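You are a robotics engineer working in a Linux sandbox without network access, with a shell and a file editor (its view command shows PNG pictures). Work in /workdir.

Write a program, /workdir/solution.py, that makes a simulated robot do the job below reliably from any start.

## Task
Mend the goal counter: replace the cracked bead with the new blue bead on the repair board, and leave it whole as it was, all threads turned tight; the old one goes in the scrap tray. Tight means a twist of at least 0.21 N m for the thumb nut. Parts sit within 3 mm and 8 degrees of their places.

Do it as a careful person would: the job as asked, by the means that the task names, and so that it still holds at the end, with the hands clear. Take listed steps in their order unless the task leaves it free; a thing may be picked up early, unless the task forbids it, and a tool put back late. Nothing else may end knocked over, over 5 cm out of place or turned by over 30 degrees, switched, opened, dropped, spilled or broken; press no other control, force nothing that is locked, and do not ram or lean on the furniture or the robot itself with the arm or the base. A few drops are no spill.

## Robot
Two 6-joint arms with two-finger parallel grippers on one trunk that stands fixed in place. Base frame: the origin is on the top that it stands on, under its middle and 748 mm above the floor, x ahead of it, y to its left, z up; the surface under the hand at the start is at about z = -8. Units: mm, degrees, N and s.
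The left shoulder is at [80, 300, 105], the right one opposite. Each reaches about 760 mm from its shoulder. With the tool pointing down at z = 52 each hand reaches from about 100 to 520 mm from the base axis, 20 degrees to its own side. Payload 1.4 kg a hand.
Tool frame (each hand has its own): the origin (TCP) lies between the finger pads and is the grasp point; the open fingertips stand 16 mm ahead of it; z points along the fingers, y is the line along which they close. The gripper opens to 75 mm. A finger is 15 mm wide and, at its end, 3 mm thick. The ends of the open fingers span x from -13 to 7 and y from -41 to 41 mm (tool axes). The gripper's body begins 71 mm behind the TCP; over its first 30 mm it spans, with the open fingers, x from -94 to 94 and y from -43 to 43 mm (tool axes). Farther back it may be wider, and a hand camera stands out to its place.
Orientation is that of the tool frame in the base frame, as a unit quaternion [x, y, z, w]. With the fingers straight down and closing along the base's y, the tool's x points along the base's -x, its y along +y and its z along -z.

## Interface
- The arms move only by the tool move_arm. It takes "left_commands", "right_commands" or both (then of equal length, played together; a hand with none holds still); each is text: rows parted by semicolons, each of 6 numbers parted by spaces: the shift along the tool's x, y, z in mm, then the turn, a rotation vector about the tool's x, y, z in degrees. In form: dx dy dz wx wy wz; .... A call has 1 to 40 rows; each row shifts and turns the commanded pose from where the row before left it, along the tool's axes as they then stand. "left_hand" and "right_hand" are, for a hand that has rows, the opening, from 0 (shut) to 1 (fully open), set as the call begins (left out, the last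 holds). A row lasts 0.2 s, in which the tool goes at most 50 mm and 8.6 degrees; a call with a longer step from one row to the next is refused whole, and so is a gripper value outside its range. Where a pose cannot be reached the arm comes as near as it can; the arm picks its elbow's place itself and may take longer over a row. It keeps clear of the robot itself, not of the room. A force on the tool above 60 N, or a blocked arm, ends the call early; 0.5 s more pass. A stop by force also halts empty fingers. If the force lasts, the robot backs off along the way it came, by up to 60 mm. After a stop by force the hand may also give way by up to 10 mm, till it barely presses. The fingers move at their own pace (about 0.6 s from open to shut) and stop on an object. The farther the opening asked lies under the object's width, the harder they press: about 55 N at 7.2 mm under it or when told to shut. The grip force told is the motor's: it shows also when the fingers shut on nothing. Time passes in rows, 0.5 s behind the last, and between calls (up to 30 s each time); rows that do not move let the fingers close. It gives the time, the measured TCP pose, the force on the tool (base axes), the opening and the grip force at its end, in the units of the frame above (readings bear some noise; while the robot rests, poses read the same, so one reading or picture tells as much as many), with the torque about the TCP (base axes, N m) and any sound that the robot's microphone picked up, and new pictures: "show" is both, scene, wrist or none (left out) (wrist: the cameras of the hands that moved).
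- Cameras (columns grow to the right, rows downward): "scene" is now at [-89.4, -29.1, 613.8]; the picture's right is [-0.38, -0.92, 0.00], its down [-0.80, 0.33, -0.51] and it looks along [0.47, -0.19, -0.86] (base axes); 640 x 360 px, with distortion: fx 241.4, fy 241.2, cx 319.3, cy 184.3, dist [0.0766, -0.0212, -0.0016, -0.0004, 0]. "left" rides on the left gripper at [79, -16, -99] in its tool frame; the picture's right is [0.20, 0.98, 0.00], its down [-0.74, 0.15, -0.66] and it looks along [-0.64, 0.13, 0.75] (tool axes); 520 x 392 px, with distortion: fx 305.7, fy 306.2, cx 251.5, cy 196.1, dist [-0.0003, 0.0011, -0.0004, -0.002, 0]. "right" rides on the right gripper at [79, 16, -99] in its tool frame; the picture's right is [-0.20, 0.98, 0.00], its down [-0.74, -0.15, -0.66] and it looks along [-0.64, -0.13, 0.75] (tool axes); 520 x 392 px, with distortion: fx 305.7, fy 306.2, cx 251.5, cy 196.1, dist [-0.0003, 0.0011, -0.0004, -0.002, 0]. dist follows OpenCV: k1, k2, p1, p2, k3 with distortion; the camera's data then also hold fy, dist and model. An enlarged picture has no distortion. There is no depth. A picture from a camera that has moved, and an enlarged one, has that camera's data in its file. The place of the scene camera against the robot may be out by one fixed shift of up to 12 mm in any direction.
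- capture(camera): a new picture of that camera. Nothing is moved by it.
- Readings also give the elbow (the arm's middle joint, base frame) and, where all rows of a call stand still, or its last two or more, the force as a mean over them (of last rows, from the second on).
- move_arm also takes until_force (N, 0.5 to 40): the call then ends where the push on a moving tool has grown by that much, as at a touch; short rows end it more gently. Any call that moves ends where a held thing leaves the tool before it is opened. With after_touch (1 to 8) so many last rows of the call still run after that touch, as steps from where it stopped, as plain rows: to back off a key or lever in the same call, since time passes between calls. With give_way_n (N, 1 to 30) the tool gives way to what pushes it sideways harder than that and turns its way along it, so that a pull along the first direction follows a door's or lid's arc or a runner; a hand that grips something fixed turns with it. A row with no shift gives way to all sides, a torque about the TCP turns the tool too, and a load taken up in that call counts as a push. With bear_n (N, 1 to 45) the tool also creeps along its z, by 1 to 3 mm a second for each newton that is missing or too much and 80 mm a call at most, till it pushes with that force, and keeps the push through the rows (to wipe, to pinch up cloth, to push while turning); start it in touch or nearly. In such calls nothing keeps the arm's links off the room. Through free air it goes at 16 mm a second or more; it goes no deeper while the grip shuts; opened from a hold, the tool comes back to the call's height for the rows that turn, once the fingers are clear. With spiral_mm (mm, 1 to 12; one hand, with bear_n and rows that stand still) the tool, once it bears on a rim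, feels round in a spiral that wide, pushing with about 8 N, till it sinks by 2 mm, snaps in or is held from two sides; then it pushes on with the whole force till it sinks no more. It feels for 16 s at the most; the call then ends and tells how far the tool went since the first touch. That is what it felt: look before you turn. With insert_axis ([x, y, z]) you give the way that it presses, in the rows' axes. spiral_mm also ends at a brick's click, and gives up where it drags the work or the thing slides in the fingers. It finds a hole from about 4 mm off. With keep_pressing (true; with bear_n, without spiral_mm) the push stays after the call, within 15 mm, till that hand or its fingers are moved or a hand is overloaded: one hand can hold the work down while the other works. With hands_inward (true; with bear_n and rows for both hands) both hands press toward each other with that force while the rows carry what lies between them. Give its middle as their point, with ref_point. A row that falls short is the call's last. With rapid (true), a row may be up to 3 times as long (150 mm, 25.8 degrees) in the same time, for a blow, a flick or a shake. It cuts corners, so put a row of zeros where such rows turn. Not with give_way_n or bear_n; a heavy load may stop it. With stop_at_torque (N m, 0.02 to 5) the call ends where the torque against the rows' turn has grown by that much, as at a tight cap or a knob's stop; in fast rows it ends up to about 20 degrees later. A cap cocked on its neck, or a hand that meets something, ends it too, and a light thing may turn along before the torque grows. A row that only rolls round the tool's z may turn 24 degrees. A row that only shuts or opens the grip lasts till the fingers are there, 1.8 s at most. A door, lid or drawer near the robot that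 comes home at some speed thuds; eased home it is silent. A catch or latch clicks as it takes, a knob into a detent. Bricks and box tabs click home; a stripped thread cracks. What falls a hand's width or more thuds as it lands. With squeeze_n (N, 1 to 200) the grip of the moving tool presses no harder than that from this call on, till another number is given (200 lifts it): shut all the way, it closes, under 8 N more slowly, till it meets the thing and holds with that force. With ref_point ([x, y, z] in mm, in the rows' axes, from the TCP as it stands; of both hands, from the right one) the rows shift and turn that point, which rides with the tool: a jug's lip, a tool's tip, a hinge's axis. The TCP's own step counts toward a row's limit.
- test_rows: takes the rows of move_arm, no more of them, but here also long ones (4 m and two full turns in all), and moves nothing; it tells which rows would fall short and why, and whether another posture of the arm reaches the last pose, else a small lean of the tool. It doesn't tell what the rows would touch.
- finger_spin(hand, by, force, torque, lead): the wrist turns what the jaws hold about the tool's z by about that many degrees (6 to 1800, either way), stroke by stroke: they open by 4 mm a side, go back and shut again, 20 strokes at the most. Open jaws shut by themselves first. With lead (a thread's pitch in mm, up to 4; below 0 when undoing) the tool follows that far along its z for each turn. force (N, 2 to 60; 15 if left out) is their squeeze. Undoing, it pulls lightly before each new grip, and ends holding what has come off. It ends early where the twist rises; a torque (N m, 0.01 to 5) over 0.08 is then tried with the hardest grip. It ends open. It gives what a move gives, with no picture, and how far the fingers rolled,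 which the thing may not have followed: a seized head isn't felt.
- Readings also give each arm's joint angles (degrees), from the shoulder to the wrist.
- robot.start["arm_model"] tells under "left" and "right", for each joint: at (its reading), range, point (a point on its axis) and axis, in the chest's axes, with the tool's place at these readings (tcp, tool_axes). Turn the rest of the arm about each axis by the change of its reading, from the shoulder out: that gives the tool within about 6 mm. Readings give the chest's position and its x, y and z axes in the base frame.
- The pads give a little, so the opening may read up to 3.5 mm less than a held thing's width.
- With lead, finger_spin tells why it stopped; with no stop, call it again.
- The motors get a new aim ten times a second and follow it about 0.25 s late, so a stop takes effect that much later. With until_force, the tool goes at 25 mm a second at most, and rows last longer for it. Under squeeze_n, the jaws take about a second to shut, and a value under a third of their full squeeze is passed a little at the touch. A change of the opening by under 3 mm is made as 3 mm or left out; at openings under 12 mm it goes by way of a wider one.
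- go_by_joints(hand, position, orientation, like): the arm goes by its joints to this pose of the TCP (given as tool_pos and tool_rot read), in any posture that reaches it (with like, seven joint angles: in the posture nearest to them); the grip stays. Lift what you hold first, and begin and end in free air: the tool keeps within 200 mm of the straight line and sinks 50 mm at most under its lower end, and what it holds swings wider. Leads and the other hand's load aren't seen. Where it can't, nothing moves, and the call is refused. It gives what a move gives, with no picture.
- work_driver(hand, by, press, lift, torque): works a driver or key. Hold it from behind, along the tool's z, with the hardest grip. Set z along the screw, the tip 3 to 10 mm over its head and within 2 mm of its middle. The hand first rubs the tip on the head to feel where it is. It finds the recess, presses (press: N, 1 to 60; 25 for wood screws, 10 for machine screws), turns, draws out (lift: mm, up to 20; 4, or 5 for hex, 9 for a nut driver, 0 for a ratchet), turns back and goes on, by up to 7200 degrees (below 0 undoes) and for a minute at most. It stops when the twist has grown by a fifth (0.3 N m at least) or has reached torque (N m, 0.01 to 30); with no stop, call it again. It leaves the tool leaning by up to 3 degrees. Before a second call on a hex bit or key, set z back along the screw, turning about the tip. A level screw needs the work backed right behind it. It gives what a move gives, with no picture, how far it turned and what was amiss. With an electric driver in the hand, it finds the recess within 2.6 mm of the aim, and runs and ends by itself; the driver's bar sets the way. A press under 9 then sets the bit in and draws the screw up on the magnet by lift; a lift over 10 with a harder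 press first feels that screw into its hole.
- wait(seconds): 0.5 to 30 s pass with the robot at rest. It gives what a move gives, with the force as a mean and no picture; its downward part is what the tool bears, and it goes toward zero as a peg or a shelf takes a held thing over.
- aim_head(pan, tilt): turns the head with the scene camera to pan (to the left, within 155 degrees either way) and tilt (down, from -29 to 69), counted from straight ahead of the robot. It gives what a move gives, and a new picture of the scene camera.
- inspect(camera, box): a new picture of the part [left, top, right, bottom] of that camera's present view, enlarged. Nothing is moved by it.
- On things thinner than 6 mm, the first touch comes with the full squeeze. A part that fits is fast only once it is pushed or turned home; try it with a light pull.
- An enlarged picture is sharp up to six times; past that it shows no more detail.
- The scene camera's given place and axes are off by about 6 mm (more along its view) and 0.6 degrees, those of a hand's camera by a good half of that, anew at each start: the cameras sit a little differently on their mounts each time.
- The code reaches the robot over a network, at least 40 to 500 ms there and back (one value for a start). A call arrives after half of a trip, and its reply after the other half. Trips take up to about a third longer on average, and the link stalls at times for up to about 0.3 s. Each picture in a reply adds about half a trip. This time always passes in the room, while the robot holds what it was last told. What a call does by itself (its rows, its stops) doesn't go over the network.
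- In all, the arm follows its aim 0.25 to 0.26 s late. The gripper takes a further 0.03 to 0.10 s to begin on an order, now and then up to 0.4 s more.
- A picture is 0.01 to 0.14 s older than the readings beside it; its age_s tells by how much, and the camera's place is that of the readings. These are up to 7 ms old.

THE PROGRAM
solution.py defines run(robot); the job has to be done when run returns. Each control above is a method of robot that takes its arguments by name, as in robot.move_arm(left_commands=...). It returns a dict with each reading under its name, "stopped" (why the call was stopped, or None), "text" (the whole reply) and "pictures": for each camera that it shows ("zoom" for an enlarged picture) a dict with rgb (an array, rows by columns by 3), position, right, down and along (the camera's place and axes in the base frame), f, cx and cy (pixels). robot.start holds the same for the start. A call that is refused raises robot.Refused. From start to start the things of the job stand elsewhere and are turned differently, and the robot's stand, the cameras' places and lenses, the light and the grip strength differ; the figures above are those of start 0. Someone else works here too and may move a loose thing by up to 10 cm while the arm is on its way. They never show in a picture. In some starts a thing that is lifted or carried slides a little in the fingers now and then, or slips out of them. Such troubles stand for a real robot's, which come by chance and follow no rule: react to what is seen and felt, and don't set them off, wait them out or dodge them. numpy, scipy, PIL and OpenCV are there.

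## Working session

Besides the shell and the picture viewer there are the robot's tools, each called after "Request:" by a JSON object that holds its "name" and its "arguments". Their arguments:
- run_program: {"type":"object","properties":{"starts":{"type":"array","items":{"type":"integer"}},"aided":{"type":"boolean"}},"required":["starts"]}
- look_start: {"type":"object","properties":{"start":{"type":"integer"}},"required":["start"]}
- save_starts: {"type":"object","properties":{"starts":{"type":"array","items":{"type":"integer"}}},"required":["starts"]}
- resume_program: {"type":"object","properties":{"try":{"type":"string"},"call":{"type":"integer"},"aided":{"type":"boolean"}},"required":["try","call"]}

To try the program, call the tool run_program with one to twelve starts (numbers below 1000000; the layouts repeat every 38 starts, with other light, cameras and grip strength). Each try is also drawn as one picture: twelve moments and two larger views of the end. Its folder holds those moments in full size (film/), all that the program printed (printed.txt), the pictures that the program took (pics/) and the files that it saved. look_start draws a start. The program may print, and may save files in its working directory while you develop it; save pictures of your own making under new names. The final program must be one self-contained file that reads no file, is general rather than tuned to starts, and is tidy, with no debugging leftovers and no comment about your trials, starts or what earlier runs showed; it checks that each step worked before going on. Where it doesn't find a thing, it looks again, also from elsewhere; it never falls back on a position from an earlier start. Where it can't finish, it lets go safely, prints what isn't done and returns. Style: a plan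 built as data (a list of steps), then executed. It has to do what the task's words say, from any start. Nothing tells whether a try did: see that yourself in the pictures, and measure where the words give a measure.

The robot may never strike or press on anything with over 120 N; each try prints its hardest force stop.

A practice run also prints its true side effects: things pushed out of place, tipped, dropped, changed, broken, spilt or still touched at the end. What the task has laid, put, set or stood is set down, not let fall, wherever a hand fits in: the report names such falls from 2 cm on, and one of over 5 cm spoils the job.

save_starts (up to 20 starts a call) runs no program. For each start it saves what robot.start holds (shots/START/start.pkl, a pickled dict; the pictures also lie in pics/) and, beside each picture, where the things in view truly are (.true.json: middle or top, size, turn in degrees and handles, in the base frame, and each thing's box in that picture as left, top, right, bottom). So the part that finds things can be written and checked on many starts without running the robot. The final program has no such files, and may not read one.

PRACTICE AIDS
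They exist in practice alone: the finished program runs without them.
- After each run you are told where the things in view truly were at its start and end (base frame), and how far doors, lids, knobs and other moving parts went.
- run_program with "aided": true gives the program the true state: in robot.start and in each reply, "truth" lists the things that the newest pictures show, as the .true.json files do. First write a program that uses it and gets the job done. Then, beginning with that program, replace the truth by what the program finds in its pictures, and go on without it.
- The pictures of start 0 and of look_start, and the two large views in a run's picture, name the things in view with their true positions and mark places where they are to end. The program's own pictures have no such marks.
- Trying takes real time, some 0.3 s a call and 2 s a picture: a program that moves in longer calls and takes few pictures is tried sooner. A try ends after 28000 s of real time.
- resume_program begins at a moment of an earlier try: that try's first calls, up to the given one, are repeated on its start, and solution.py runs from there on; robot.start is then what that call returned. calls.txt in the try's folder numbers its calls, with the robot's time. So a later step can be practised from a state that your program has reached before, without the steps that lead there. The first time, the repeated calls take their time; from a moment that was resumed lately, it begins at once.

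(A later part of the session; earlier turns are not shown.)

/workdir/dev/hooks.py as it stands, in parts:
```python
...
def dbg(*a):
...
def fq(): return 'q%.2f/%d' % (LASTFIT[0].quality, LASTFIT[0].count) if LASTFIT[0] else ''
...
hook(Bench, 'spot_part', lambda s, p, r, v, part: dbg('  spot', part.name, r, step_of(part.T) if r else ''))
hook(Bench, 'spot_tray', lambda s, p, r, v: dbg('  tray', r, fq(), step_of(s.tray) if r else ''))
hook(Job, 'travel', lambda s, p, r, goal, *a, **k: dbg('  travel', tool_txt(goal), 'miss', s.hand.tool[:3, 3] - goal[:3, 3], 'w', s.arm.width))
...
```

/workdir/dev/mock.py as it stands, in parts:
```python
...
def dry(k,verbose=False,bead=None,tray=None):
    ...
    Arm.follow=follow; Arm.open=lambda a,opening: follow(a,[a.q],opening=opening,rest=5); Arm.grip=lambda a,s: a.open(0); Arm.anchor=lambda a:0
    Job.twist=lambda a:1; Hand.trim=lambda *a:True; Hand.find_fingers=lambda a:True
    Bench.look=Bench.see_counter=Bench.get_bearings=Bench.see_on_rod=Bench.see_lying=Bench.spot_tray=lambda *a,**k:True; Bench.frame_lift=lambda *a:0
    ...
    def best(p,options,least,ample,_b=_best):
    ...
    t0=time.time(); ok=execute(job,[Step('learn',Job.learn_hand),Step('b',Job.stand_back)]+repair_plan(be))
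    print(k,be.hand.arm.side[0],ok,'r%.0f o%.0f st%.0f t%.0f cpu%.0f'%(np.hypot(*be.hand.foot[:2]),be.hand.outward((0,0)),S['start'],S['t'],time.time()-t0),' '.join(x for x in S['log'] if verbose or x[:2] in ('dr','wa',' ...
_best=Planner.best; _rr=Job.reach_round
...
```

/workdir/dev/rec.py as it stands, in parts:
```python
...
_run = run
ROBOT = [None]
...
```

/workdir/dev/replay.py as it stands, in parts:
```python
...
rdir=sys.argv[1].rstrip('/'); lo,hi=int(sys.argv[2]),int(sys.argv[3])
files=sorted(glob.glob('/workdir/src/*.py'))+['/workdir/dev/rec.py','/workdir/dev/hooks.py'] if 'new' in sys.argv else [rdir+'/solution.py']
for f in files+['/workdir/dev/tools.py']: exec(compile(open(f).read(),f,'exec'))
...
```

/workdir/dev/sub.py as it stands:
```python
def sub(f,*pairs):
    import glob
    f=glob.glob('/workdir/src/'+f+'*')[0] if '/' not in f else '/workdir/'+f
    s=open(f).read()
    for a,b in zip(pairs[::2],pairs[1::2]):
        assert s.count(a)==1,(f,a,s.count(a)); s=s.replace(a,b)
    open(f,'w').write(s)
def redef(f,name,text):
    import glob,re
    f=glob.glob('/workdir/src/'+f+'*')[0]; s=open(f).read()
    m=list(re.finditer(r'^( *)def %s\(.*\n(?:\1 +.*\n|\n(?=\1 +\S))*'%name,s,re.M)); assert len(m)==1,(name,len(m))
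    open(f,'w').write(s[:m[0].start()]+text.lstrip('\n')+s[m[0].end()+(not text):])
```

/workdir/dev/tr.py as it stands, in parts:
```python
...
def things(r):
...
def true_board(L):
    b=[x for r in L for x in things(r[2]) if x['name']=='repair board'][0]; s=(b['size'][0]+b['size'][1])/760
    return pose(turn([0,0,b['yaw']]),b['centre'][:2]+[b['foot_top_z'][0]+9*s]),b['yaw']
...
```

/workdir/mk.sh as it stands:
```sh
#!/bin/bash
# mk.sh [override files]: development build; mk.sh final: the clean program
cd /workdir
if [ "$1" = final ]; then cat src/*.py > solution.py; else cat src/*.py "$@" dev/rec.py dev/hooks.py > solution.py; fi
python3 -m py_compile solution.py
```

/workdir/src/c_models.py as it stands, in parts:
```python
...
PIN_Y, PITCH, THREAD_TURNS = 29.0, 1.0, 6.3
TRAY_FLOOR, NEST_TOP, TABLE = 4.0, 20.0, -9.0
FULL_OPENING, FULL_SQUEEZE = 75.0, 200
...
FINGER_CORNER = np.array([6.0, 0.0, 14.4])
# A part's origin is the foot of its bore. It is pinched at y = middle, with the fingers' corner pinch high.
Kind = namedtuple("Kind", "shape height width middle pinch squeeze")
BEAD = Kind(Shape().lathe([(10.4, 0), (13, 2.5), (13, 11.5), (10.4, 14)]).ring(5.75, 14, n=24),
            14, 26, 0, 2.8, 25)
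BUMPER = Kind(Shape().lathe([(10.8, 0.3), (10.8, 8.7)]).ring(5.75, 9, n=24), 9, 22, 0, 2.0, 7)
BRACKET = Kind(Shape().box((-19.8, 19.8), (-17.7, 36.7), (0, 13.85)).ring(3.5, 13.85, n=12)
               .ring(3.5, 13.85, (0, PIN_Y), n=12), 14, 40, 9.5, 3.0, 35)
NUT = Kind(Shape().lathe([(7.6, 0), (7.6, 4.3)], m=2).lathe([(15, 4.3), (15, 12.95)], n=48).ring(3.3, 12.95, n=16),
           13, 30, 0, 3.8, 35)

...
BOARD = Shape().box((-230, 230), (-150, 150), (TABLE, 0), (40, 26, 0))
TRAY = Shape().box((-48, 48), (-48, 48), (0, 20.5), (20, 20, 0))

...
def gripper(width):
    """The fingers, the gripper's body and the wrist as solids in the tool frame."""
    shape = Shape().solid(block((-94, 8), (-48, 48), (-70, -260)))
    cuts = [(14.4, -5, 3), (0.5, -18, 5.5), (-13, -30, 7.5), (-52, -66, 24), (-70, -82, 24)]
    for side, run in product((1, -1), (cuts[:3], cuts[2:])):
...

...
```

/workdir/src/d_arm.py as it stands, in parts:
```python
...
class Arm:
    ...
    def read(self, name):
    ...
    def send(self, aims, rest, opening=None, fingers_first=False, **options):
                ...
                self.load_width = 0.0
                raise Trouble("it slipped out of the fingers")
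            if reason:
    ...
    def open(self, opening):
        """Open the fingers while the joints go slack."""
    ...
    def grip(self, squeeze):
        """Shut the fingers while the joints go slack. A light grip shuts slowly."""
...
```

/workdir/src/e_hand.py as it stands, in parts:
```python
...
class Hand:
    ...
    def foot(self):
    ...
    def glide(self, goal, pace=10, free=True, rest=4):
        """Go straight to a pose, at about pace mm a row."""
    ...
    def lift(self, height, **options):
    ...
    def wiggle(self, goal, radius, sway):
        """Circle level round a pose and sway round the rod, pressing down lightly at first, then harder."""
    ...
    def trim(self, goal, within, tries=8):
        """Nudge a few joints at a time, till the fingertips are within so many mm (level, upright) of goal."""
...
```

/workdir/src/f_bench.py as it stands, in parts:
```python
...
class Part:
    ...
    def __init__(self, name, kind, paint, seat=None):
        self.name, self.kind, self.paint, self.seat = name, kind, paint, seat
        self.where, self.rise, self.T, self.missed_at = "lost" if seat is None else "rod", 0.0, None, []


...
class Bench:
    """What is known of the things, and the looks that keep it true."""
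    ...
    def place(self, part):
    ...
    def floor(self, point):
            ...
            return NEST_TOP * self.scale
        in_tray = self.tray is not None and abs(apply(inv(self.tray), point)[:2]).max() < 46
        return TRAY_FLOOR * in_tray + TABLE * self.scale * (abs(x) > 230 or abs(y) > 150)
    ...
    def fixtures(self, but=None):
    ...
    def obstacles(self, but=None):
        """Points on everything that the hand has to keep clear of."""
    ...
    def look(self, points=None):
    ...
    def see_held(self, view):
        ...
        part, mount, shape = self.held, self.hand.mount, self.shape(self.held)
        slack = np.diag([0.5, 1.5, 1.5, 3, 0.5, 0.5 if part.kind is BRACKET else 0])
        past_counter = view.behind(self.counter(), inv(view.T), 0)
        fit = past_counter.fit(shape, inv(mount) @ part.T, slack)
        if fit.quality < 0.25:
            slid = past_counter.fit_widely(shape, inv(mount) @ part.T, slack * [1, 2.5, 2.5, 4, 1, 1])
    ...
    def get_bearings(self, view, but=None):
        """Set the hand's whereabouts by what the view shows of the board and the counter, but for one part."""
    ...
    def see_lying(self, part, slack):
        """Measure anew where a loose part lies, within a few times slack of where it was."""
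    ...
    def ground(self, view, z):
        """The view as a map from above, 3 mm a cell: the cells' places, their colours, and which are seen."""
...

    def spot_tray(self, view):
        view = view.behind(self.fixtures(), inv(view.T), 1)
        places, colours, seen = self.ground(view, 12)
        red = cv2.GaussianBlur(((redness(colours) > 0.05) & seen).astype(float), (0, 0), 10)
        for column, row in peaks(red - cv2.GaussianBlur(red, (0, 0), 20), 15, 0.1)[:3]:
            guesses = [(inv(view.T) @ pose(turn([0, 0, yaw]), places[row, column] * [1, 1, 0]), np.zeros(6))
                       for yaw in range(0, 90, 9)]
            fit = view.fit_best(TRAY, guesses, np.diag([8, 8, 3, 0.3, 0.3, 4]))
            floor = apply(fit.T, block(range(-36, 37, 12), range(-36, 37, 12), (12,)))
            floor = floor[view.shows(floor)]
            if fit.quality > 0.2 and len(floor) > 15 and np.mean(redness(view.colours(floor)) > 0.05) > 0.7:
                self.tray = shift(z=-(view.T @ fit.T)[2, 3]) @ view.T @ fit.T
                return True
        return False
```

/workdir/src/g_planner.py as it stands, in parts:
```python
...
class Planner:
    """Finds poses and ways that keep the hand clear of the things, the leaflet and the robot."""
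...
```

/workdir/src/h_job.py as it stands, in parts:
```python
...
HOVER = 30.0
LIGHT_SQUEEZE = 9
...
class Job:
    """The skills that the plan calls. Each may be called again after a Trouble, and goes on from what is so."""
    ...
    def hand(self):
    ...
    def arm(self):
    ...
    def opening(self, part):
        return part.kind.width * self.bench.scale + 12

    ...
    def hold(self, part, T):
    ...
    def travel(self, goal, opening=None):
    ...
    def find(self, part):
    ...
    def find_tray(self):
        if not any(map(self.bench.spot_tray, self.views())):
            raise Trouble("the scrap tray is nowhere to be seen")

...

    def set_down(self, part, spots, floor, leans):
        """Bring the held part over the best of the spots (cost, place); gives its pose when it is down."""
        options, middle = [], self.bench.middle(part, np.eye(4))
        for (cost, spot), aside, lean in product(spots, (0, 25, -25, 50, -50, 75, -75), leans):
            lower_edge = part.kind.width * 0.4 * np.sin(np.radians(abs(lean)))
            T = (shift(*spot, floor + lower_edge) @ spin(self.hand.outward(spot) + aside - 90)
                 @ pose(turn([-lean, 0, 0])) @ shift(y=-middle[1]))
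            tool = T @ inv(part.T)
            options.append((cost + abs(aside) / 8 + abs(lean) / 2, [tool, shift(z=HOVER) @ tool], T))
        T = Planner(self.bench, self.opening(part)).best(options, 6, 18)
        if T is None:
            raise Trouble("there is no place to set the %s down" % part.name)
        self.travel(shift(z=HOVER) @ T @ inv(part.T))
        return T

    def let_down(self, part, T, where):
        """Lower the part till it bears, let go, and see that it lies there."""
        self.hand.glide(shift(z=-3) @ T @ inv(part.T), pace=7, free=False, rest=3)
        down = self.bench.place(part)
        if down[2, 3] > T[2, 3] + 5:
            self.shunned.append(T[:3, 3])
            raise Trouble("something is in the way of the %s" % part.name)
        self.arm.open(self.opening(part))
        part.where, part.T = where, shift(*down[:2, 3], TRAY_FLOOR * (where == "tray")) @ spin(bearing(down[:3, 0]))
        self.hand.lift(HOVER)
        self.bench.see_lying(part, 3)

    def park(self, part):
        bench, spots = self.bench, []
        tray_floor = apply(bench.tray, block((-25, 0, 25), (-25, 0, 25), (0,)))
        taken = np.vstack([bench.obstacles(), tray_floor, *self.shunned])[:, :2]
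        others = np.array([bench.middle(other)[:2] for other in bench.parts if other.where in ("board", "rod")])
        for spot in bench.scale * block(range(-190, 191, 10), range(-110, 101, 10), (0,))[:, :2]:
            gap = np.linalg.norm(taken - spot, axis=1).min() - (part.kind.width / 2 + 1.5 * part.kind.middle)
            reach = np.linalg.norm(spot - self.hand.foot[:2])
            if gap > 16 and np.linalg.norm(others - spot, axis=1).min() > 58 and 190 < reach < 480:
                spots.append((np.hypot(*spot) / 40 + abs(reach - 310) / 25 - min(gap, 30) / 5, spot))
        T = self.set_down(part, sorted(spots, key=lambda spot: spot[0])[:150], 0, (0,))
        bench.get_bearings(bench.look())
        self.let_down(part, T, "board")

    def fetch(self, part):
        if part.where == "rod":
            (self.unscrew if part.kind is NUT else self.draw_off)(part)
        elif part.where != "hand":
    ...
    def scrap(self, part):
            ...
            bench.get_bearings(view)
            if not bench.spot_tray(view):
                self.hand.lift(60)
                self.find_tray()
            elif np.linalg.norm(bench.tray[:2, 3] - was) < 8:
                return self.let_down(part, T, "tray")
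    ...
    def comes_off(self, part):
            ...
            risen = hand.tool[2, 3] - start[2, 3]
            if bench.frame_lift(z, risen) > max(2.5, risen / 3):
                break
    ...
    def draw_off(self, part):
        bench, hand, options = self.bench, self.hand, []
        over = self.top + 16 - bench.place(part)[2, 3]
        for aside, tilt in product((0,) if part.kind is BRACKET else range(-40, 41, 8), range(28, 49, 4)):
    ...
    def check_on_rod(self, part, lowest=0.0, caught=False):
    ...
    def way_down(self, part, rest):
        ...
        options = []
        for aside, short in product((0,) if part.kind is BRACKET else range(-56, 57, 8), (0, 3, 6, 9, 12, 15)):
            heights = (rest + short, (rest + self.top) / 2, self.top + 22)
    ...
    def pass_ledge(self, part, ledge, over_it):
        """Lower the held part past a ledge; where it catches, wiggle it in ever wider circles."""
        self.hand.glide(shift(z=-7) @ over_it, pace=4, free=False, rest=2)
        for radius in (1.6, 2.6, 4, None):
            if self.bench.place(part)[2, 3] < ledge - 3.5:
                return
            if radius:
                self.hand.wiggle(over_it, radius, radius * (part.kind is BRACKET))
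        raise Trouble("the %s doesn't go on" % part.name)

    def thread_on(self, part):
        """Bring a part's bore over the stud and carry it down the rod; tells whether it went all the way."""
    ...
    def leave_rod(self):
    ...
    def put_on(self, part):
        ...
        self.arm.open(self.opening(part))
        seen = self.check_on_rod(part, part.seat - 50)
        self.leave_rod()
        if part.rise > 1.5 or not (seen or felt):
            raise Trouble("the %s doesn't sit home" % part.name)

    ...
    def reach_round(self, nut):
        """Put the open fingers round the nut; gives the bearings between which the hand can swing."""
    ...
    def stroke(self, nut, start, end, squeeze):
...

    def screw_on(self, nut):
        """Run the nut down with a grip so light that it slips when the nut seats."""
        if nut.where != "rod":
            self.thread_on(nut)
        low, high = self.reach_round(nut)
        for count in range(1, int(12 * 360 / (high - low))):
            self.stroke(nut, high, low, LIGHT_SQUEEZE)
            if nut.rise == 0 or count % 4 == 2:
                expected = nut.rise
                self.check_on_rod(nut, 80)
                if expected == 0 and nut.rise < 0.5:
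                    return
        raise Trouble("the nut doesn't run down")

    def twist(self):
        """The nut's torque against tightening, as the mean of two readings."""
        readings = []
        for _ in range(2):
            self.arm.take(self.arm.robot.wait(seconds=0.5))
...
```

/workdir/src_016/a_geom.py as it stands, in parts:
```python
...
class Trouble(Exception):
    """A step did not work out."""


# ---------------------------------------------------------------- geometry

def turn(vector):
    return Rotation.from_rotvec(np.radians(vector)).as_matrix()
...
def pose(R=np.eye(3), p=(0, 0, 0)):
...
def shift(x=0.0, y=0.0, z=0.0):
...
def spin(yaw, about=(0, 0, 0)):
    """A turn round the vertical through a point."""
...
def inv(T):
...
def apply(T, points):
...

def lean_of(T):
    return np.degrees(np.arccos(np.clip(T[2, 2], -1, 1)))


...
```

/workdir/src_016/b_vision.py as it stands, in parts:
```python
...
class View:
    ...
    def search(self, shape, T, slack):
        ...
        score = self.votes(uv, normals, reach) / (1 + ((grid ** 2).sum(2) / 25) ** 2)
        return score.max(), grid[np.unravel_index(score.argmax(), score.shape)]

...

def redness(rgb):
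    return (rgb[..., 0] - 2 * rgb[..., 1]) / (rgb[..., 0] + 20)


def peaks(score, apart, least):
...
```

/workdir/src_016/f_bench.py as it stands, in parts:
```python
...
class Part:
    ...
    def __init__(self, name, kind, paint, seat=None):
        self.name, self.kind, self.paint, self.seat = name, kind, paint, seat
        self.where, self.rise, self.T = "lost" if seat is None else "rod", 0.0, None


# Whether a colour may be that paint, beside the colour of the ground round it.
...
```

```bash
cd /workdir && cat > /tmp/e3.py <<'E'
exec(open('dev/sub.py').read())
sub('a','''    """A step did not work out."""
''','''    """A step did not work out."""


class Slip(Trouble):
    """What was held has left the fingers, or has turned in them."""
''')
redef('b','redness','''
def redness(rgb):
    return (rgb[..., 0] + np.minimum(rgb[..., 2], 0.6 * rgb[..., 0]) - 2 * rgb[..., 1]) / (rgb[..., 0] + 20)
''')
sub('c','TRAY_FLOOR, NEST_TOP, TABLE = 4.0, 20.0, -9.0','TRAY_HALF, TRAY_FLOOR, TRAY_RIM, NEST_TOP, TABLE = 48.0, 4.0, 21.0, 20.0, -9.0',
'TRAY = Shape().box((-48, 48), (-48, 48), (0, 20.5), (20, 20, 0))','TRAY = Shape().box((-TRAY_HALF, TRAY_HALF), (-TRAY_HALF, TRAY_HALF), (0, TRAY_RIM), (20, 20, 0))',
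'''    """The fingers, the gripper's body and the wrist as solids in the tool frame."""
    shape = Shape().solid(block((-94, 8), (-48, 48), (-70, -260)))
''','''    """The fingers, their carriages, the gripper's body and the wrist as solids in the tool frame."""
    shape = Shape().solid(block((-94, 8), (-48, 48), (-70, -260))).solid(block((-84, 8), (-48, 48), (-62, -70)))
''','9, 22, 0, 2.0, 7)','9, 22, 0, 2.0, 8)')
redef('f','spot_tray','''
    def spot_tray(self, view):
        """The tray is a square that is red both at the board's height and at its rim's, with no red round it."""
        view = view.behind(self.fixtures(), inv(view.T), 1)
        maps = [self.ground(view, z) for z in (1, TRAY_RIM - 1)]
        red = np.min([seen * np.sign(redness(colours) - 0.27) for _, colours, seen in maps], axis=0)
        cells, found = 3.0 * np.dstack(np.meshgrid(*[np.arange(-32, 33)] * 2)), []
        for yaw in range(0, 90, 5):
            out = abs(cells @ turn([0, 0, yaw])[:2, :2]).max(2) - TRAY_HALF
            square, border = out < 0, abs(out - 12) < 6
            score = cv2.filter2D(red, -1, square / square.sum()) - cv2.filter2D(red.clip(0), -1, border / border.sum())
            found.append((score.max(), yaw, *maps[0][0][np.unravel_index(score.argmax(), score.shape)][:2]))
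        score, yaw, x, y = max(found)
        if score > 0.5:
            self.tray = shift(x, y) @ spin(yaw)
        return score > 0.5
''')
sub('f','abs(apply(inv(self.tray), point)[:2]).max() < 46','abs(apply(inv(self.tray), point)[:2]).max() < TRAY_HALF')
sub('d','raise Trouble("it slipped out of the fingers")','raise Slip("it slipped out of the fingers")')
sub('h','> max(2.5, risen / 3):','> max(2.5, 0.6 * risen):')
redef('h','screw_on','''
    def screw_on(self, nut):
        """Run the nut down with a grip so light that it slips when the nut seats."""
        if nut.where != "rod":
            self.thread_on(nut)
        low, high = self.reach_round(nut)
        for count in range(1, int(12 * 360 / (high - low))):
            try:
                self.stroke(nut, high, low, LIGHT_SQUEEZE)
                seated = nut.rise < 0.1
            except Slip:
                seated = True
            if seated or count % 4 == 2:
                self.check_on_rod(nut, 80)
                if nut.rise < (0.8 if seated else 0.0):
                    return
        raise Trouble("the nut doesn't run down")
''')
sub('h','''        for radius in (1.6, 2.6, 4, None):
            if self.bench.place(part)[2, 3] < ledge - 3.5:
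                return
            if radius:
                self.hand.wiggle(over_it, radius, radius * (part.kind is BRACKET))
''','''        for radius, push in ((1.6, 4), (2.6, 9), (4, 14), (0, 0)):
            if self.bench.place(part)[2, 3] < ledge - 3.5 - (part.kind is BUMPER):
                return
            if radius:
                self.hand.wiggle(shift(z=-push * (part.kind is BUMPER)) @ over_it, radius, radius * (part.kind is BRACKET))
''','wiggle it in ever wider circles."""','wiggle it in ever wider circles. Rubber needs a push."""')
E
python3 /tmp/e3.py; cat > dev/t_tray.py <<'P'
# replays runs with their own program and tries the present tray finder on every view that was searched
import sys,glob,os
d=sys.argv[1]; NEW={}
for f in sorted(glob.glob('/workdir/src/*.py')): exec(compile(open(f).read().replace('return score > 0.5','return score'),f,'exec'),NEW)
sys.argv=['x',d,'900','900']; __name__='x'; exec(open('/workdir/dev/replay.py').read())
L=ROBOT[0].L; things=lambda r:(lambda t:t['things'] if isinstance(t,dict) else t)(r.get('truth',[]))
b=[x for r in L for x in things(r[2]) if x['name']=='repair board'][0]; B=pose(turn([0,0,b['yaw']]),b['centre'])
t=[x for r in L for x in things(r[2]) if x['name']=='scrap tray'][0]; P=apply(inv(B),t['centre'])[:2]; out=[]
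_st=Bench.spot_tray
def st(s,view):
    c=copy(s); sc=NEW['Bench'].spot_tray(c,view); out.append('%s%.2f'%('h' if view.T[2,3]>400 else 'w',sc)+('(%.0f,%.0f)'%tuple(c.tray[:2,3]-P) if sc>.5 else ''))
    if len(out)>7: raise EndOfLog
    return _st(s,view)
Bench.spot_tray=st
def stop(*a): raise EndOfLog
Job.thread_on=stop; _print=print; print=lambda *a,**k:0
try: _run(ROBOT[0])
except EndOfLog: pass
_print(d[5:],' '.join(out))
P
ls -d runs/019_start{1,5,7,8,9,10,12,14} runs/015_start{15,17,22,28} | xargs -P2 -n1 python3 dev/t_tray.py
```

```text
015_start17 h0.63(-1,0)
015_start15 h0.39 h0.84(-1,1)
015_start22 h0.61(-2,4)
019_start1 h0.26 w0.60(-0,4) w0.63(3,1)
015_start28 h0.74(-3,2)
019_start10 h0.29 h0.85(1,2) w0.50(-2,-4) h0.00 h0.30 w0.51(-2,5) h0.00 h0.30
019_start12 h0.32 h0.77(2,-1) w0.57(5,2) w0.60(5,5)
019_start14 h0.17 h0.86(0,1) w0.56(-3,1)
019_start5 h0.01 h0.23 w0.56(-0,2) w0.48
019_start8 h0.01 h0.69(-2,0) w0.54(1,-3)
019_start7 h0.70(1,3) h0.76(1,3) w0.71(4,0) w0.68(4,3) w0.71(4,3) w0.68(4,3) h0.28 w0.68(4,3)
019_start9 h0.25 h0.81(-0,3) w0.56(-3,6) h0.00 h0.13 h0.22 h0.81(-0,3) w0.52(-0,6)
```

```bash
cd /workdir && cat > /tmp/e4.py <<'E'
exec(open('dev/sub.py').read())
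sub('f','def spot_tray(self, view):','def spot_tray(self, view, least=0.52):','        if score > 0.5:\n','        if score > least:\n','return score > 0.5','return score > least',
'''        self.where, self.rise, self.T, self.missed_at = "lost" if seat is None else "rod", 0.0, None, []
''','''        self.where, self.rise, self.T = "lost" if seat is None else "rod", 0.0, None
        self.span, self.missed_at = kind.width, []
''')
sub('dev/t_tray.py',"'return score > 0.5'","'return score > least'")
sub('c','''Kind = namedtuple("Kind", "shape height width middle pinch squeeze")''','''Kind = namedtuple("Kind", "shape height width length middle pinch squeeze")''',
'14, 26, 0, 2.8, 25)','14, 26, 26, 0, 2.8, 25)','9, 22, 0, 2.0, 8)','9, 22, 22, 0, 2.0, 8)','14, 40, 9.5, 3.0, 35)','14, 40, 55, 9.5, 3.0, 30)','13, 30, 0, 3.8, 35)','13, 30, 30, 0, 3.8, 30)')
sub('h','return part.kind.width * self.bench.scale + 12','return part.span * self.bench.scale + 12',
'if not bench.spot_tray(view):','if not bench.spot_tray(view, 0.35):','bench.tray[:2, 3] - was) < 8','bench.tray[:2, 3] - was) < 12')
redef('h','pinch','''
    def pinch(self, part, T, tilt, around=0):
        """The tool's pose that pinches a part at T, coming from its -y side or from so many degrees around."""
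        R = attitude(90, tilt)
        return (T @ shift(y=part.kind.middle * self.bench.scale) @ spin(around)
                @ pose(R, (0, -2.2, part.kind.pinch) - R @ FINGER_CORNER))
''')
redef('h','pick_up','''
    def choose_pinch(self, part):
        """The tilt and the side from which to take a loose part; best is the grip that can put it on the rod."""
        outward = self.hand.outward(self.bench.middle(part)) - bearing(part.T[:3, 1])
        liked = 40 if part.seat < 66 else 32
        tilts = [(tilt, abs(tilt - liked) / 4 + 25 * (tilt < 20)) for tilt in (40, 36, 32, 28, 24, 12, 0, -10)]
        if part.kind is BRACKET:
            grips = [(part.kind.width, [(0, 0), (180, 60)]), (part.kind.length, [(90, 0), (-90, 0)])]
        else:
            grips = [(part.kind.width, [(outward + aside, abs(aside) / 15) for aside in range(-110, 111, 10)])]
        for part.span, sides in grips:
            options = []
            for (around, cost), (tilt, more) in product(sides, tilts):
                T = self.pinch(part, level(part.T), tilt, around)
                options.append((cost + more, [T, shift(z=HOVER) @ T], (tilt, around)))
            choice = Planner(self.bench, self.opening(part), part).best(options, 1, 10)
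            if choice:
                return choice
        raise Trouble("the hand can't get at the %s" % part.name)

    def pick_up(self, part):
        bench, hand = self.bench, self.hand
        self.find(part)
        for _ in range(4):
            was, choice = bench.middle(part), self.choose_pinch(part)
            self.travel(shift(z=HOVER) @ self.pinch(part, level(part.T), *choice), self.opening(part))
            bench.see_lying(part, 4)
            if np.linalg.norm((bench.middle(part) - was)[:2]) < 3:
                break
        goal = self.pinch(part, level(part.T), *choice)
        hand.glide(goal, pace=8)
        hand.trim(goal, (1.4, 1.0), 5)
        self.arm.grip(part.kind.squeeze)
        self.hold(part, level(part.T) @ spin(0 if part.kind is BRACKET else choice[1]))
        hand.lift(HOVER, rest=1)

    def feel_for_clinging(self, part, in_hand):
        """A part may cling to one finger; shutting the fingers in the air tells, and takes hold of it again."""
        self.arm.grip(part.kind.squeeze)
        if self.arm.width > 0.55 * part.kind.width:
            self.hold(part, self.hand.tool @ in_hand)
            raise Trouble("the %s clings to a finger" % part.name)
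''')
sub('a','''def lean_of(T):
    return np.degrees(np.arccos(np.clip(T[2, 2], -1, 1)))
''','''def level(T):
    return shift(*T[:3, 3]) @ spin(bearing(T[:3, 0]))
''')
redef('h','set_down','''
    def set_down(self, part, spots, floor, leans):
        """Bring the held part over the best of the spots (cost, place); gives its pose when it is down."""
        options, middle = [], self.bench.middle(part, np.eye(4))
        for (cost, spot), aside, lean in product(spots, range(-125, 126, 25), leans):
            lower_edge = part.kind.width * 0.4 * np.sin(np.radians(abs(lean)))
            T = (shift(*spot, floor + lower_edge) @ spin(self.hand.outward(spot) + aside - 90)
                 @ pose(turn([-lean, 0, 0])) @ shift(y=-middle[1]))
            tool = T @ inv(part.T)
            if abs(wrap(yaw_tilt(tool)[0] - self.hand.outward(spot))) < 100:
                options.append((cost + abs(aside) / 8 + abs(lean) / 2, [tool, shift(z=HOVER) @ tool], T))
        T = Planner(self.bench, self.opening(part)).best(options, 5, 18)
        if T is None:
            raise Trouble("there is no place to set the %s down" % part.name)
        self.travel(shift(z=HOVER) @ T @ inv(part.T))
        return T
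''')
redef('h','let_down','''
    def let_down(self, part, T, where):
        """Lower the part till it bears, let go, and see that it lies there."""
        self.hand.glide(shift(z=-3) @ T @ inv(part.T), pace=7, free=False, rest=3)
        down, in_hand = self.bench.place(part), part.T
        if down[2, 3] > T[2, 3] + 5:
            self.shunned.append(T[:3, 3])
            raise Trouble("something is in the way of the %s" % part.name)
        self.arm.open(self.opening(part))
        part.where, part.T = where, level(down)
        self.hand.lift(HOVER)
        try:
            self.bench.see_lying(part, 3)
        except Trouble:
            self.feel_for_clinging(part, in_hand)
            raise
''')
redef('h','park','''
    def park(self, part):
        """Set the held part down on the board, where there is room and it is easy to take again."""
        bench, spots = self.bench, []
        tray_floor = apply(bench.tray, block((-25, 0, 25), (-25, 0, 25), (0,)))
        taken = np.vstack([bench.obstacles(), tray_floor, *self.shunned])[:, :2]
        others = np.array([bench.middle(other)[:2] for other in bench.parts if other.where in ("board", "rod")])
        for spot in bench.scale * block(range(-190, 191, 10), range(-110, 111, 10), (0,))[:, :2]:
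            gap = np.linalg.norm(taken - spot, axis=1).min() - (part.kind.width / 2 + 1.5 * part.kind.middle)
            apart, reach = np.linalg.norm(others - spot, axis=1).min(), np.linalg.norm(spot - self.hand.foot[:2])
            cramped = max(0, 16 - gap) + max(0, 58 - apart) / 2 + max(0, 200 - reach) / 5 + max(0, 30 - gap) / 5
            if gap > 7 and 160 < reach < 480:
                spots.append((np.hypot(*spot) / 40 + abs(reach - 310) / 25 + cramped, spot))
        T = self.set_down(part, sorted(spots, key=lambda spot: spot[0])[:150], 0, (0,))
        bench.get_bearings(bench.look())
        self.let_down(part, T, "board")
''')
sub('h','''        seen = self.check_on_rod(part, part.seat - 50)
        self.leave_rod()
''','''        seen = self.check_on_rod(part, part.seat - 50)
        self.leave_rod()
        self.feel_for_clinging(part, part.T)
''','''        bench, hand, options = self.bench, self.hand, []
        over =''','''        bench, hand, options, part.span = self.bench, self.hand, [], part.kind.width
        over =''')
sub('dev/mock.py',"Job.twist=lambda a:1;","Job.twist=lambda a:1; Job.feel_for_clinging=lambda *a:0;","y[:2]=='pi'","y[:2]=='ch'")
sub('dev/hooks.py',"lambda s, p, r, v: dbg('  tray', r, fq(),","lambda s, p, r, v, l=0: dbg('  tray', r,")
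E
python3 /tmp/e4.py; grep -n lean_of src/*; (python3 dev/mock.py q $(seq 0 18) > /tmp/m1 &  python3 dev/mock.py q $(seq 19 37) > /tmp/m2; wait); cat /tmp/m1 /tmp/m2 | awk '{if ($3=="True") print $1,$4,$5,$13,$14,$15,$16,$17; else print substr($0,1,150)}' | uniq
```

```text
0 r281 o63 dr:0,28/6 dr:0,40/6 ch:40,-36/16 wa:0,0/6 wa:0,0/5
1 r278 o103 dr:0,28/6 dr:0,36/4 ch:40,51/17 wa:0,0/5 wa:0,0/6
2 r301 o63 dr:0,28/4 dr:0,44/6 ch:40,66/12 wa:0,0/3 wa:0,0/5
3 r317 o52 dr:0,28/5 dr:0,40/4 ch:40,-8/12 wa:0,0/4 wa:0,0/6
4 r305 o70 dr:0,28/6 dr:0,36/4 ch:40,9/10 wa:0,0/5 wa:0,0/6
5 r278 o103 dr:0,28/6 dr:0,40/6 ch:40,56/17 wa:0,0/6 wa:0,0/5
6 r220 o86 dr:0,28/5 dr:16,36/5 ch:40,89/17 wa:16,0/6 wa:8,0/6
7 r320 o52 dr:0,36/5 dr:0,48/6 ch:40,-52/10 wa:0,9/4 wa:0,3/4
8 r357 o76 dr:0,32/5 dr:0,44/5 ch:40,8/10 wa:0,3/3 wa:0,0/5
9 r274 o97 dr:0,32/4 dr:0,44/5 ch:40,27/13 wa:0,6/5 wa:0,0/4
10 r224 o96 dr:0,28/5 dr:-24,40/6 ch:40,85/17 wa:-24,0/6 wa:-16,0/4
11 r315 o87 dr:0,28/6 dr:0,40/5 ch:40,33/17 wa:0,0/5 wa:0,0/6
12 r265 o123 dr:0,32/4 dr:0,44/4 ch:40,13/11 wa:0,6/4 wa:0,0/4
13 r291 o81 dr:0,32/4 dr:0,44/4 ch:40,30/12 wa:0,6/4 wa:0,0/4
14 r307 o70 dr:0,28/6 dr:0,40/6 ch:40,41/17 wa:0,0/6 wa:0,0/5
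15 r293 o101 dr:0,36/5 dr:0,48/6 ch:40,48/17 wa:0,9/4 wa:0,3/4
16 r276 o66 dr:0,32/4 dr:0,44/5 ch:40,-48/13 wa:0,6/5 wa:0,0/4
17 r295 o105 dr:0,28/6 dr:0,40/6 ch:36,22/11 wa:0,0/3 wa:0,0/5
18 r366 o43 dr:0,28/6 dr:0,40/4 ch:40,-34/14 wa:0,0/4 wa:0,0/5
19 r260 o101 dr:0,28/6 dr:0,40/6 ch:40,72/17 wa:0,0/6 wa:0,0/6
20 r273 o103 dr:0,32/4 dr:0,44/5 ch:40,49/17 wa:0,6/4 wa:0,0/4
21 r269 o88 dr:0,28/6 dr:0,36/4 ch:40,-0/17 wa:0,0/6 wa:0,0/5
22 r272 o102 dr:0,32/4 dr:0,44/4 ch:36,89/10 wa:0,9/3 wa:0,0/4
23 r353 o52 dr:0,28/3 dr:0,44/6 ch:36,6/10 wa:0,6/3 wa:0,0/5
24 r330 o69 dr:0,28/6 dr:0,36/5 ch:40,-5/17 wa:0,0/5 wa:0,0/5
25 r263 o83 dr:0,28/6 dr:0,36/4 ch:40,66/15 wa:0,0/6 wa:0,0/6
26 r287 o68 dr:0,28/6 dr:0,40/6 ch:40,-40/11 wa:0,0/6 wa:0,0/6
27 r246 o117 dr:0,28/6 dr:0,36/5 ch:32,51/11 wa:0,3/4 wa:0,0/5
28 r244 o116 dr:0,32/4 dr:0,44/4 ch:40,84/16 wa:0,6/4 wa:0,0/4
29 r284 o111 dr:0,28/4 dr:0,44/6 ch:40,124/13 wa:0,3/4 wa:0,0/4
30 r269 o66 dr:0,28/6 dr:0,40/5 ch:40,25/10 wa:0,0/5 wa:0,0/5
31 r307 o86 dr:0,32/4 dr:0,44/4 ch:32,85/9 wa:0,15/4 wa:0,0/4
32 r303 o87 dr:0,28/6 dr:0,40/4 ch:40,51/15 wa:0,0/4 wa:0,0/5
33 r344 o115 dr:0,28/6 dr:0,36/4 ch:36,12/10 wa:0,0/3 wa:0,0/5
34 r287 o71 dr:0,28/6 dr:0,36/4 ch:40,33/17 wa:0,0/6 wa:0,0/5
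35 r369 o56 dr:0,28/6 dr:0,40/6 ch:40,-94/12 wa:0,0/6 wa:0,0/5
36 r292 o70 dr:0,32/4 dr:0,44/5 ch:40,-37/17 wa:0,6/5 wa:0,0/4
37 r342 o41 dr:0,28/6 dr:0,36/5 ch:40,-67/9 wa:0,0/5 wa:0,0/5
```

```bash
cd /workdir && python3 - <<'E'
exec(open('dev/sub.py').read())
sub('h','(0, 3, 6, 9, 12, 15)','(0, 3, 6, 9, 12)')
sub('f','''0.5 if part.kind is BRACKET else 0])
        past_counter''','''0.5 if part.kind is BRACKET else 0])
        if part.span > part.kind.width:
            slack = slack[[1, 0, 2, 4, 3, 5]]
        past_counter''')
E
./mk.sh
```

```text
(no output)
```

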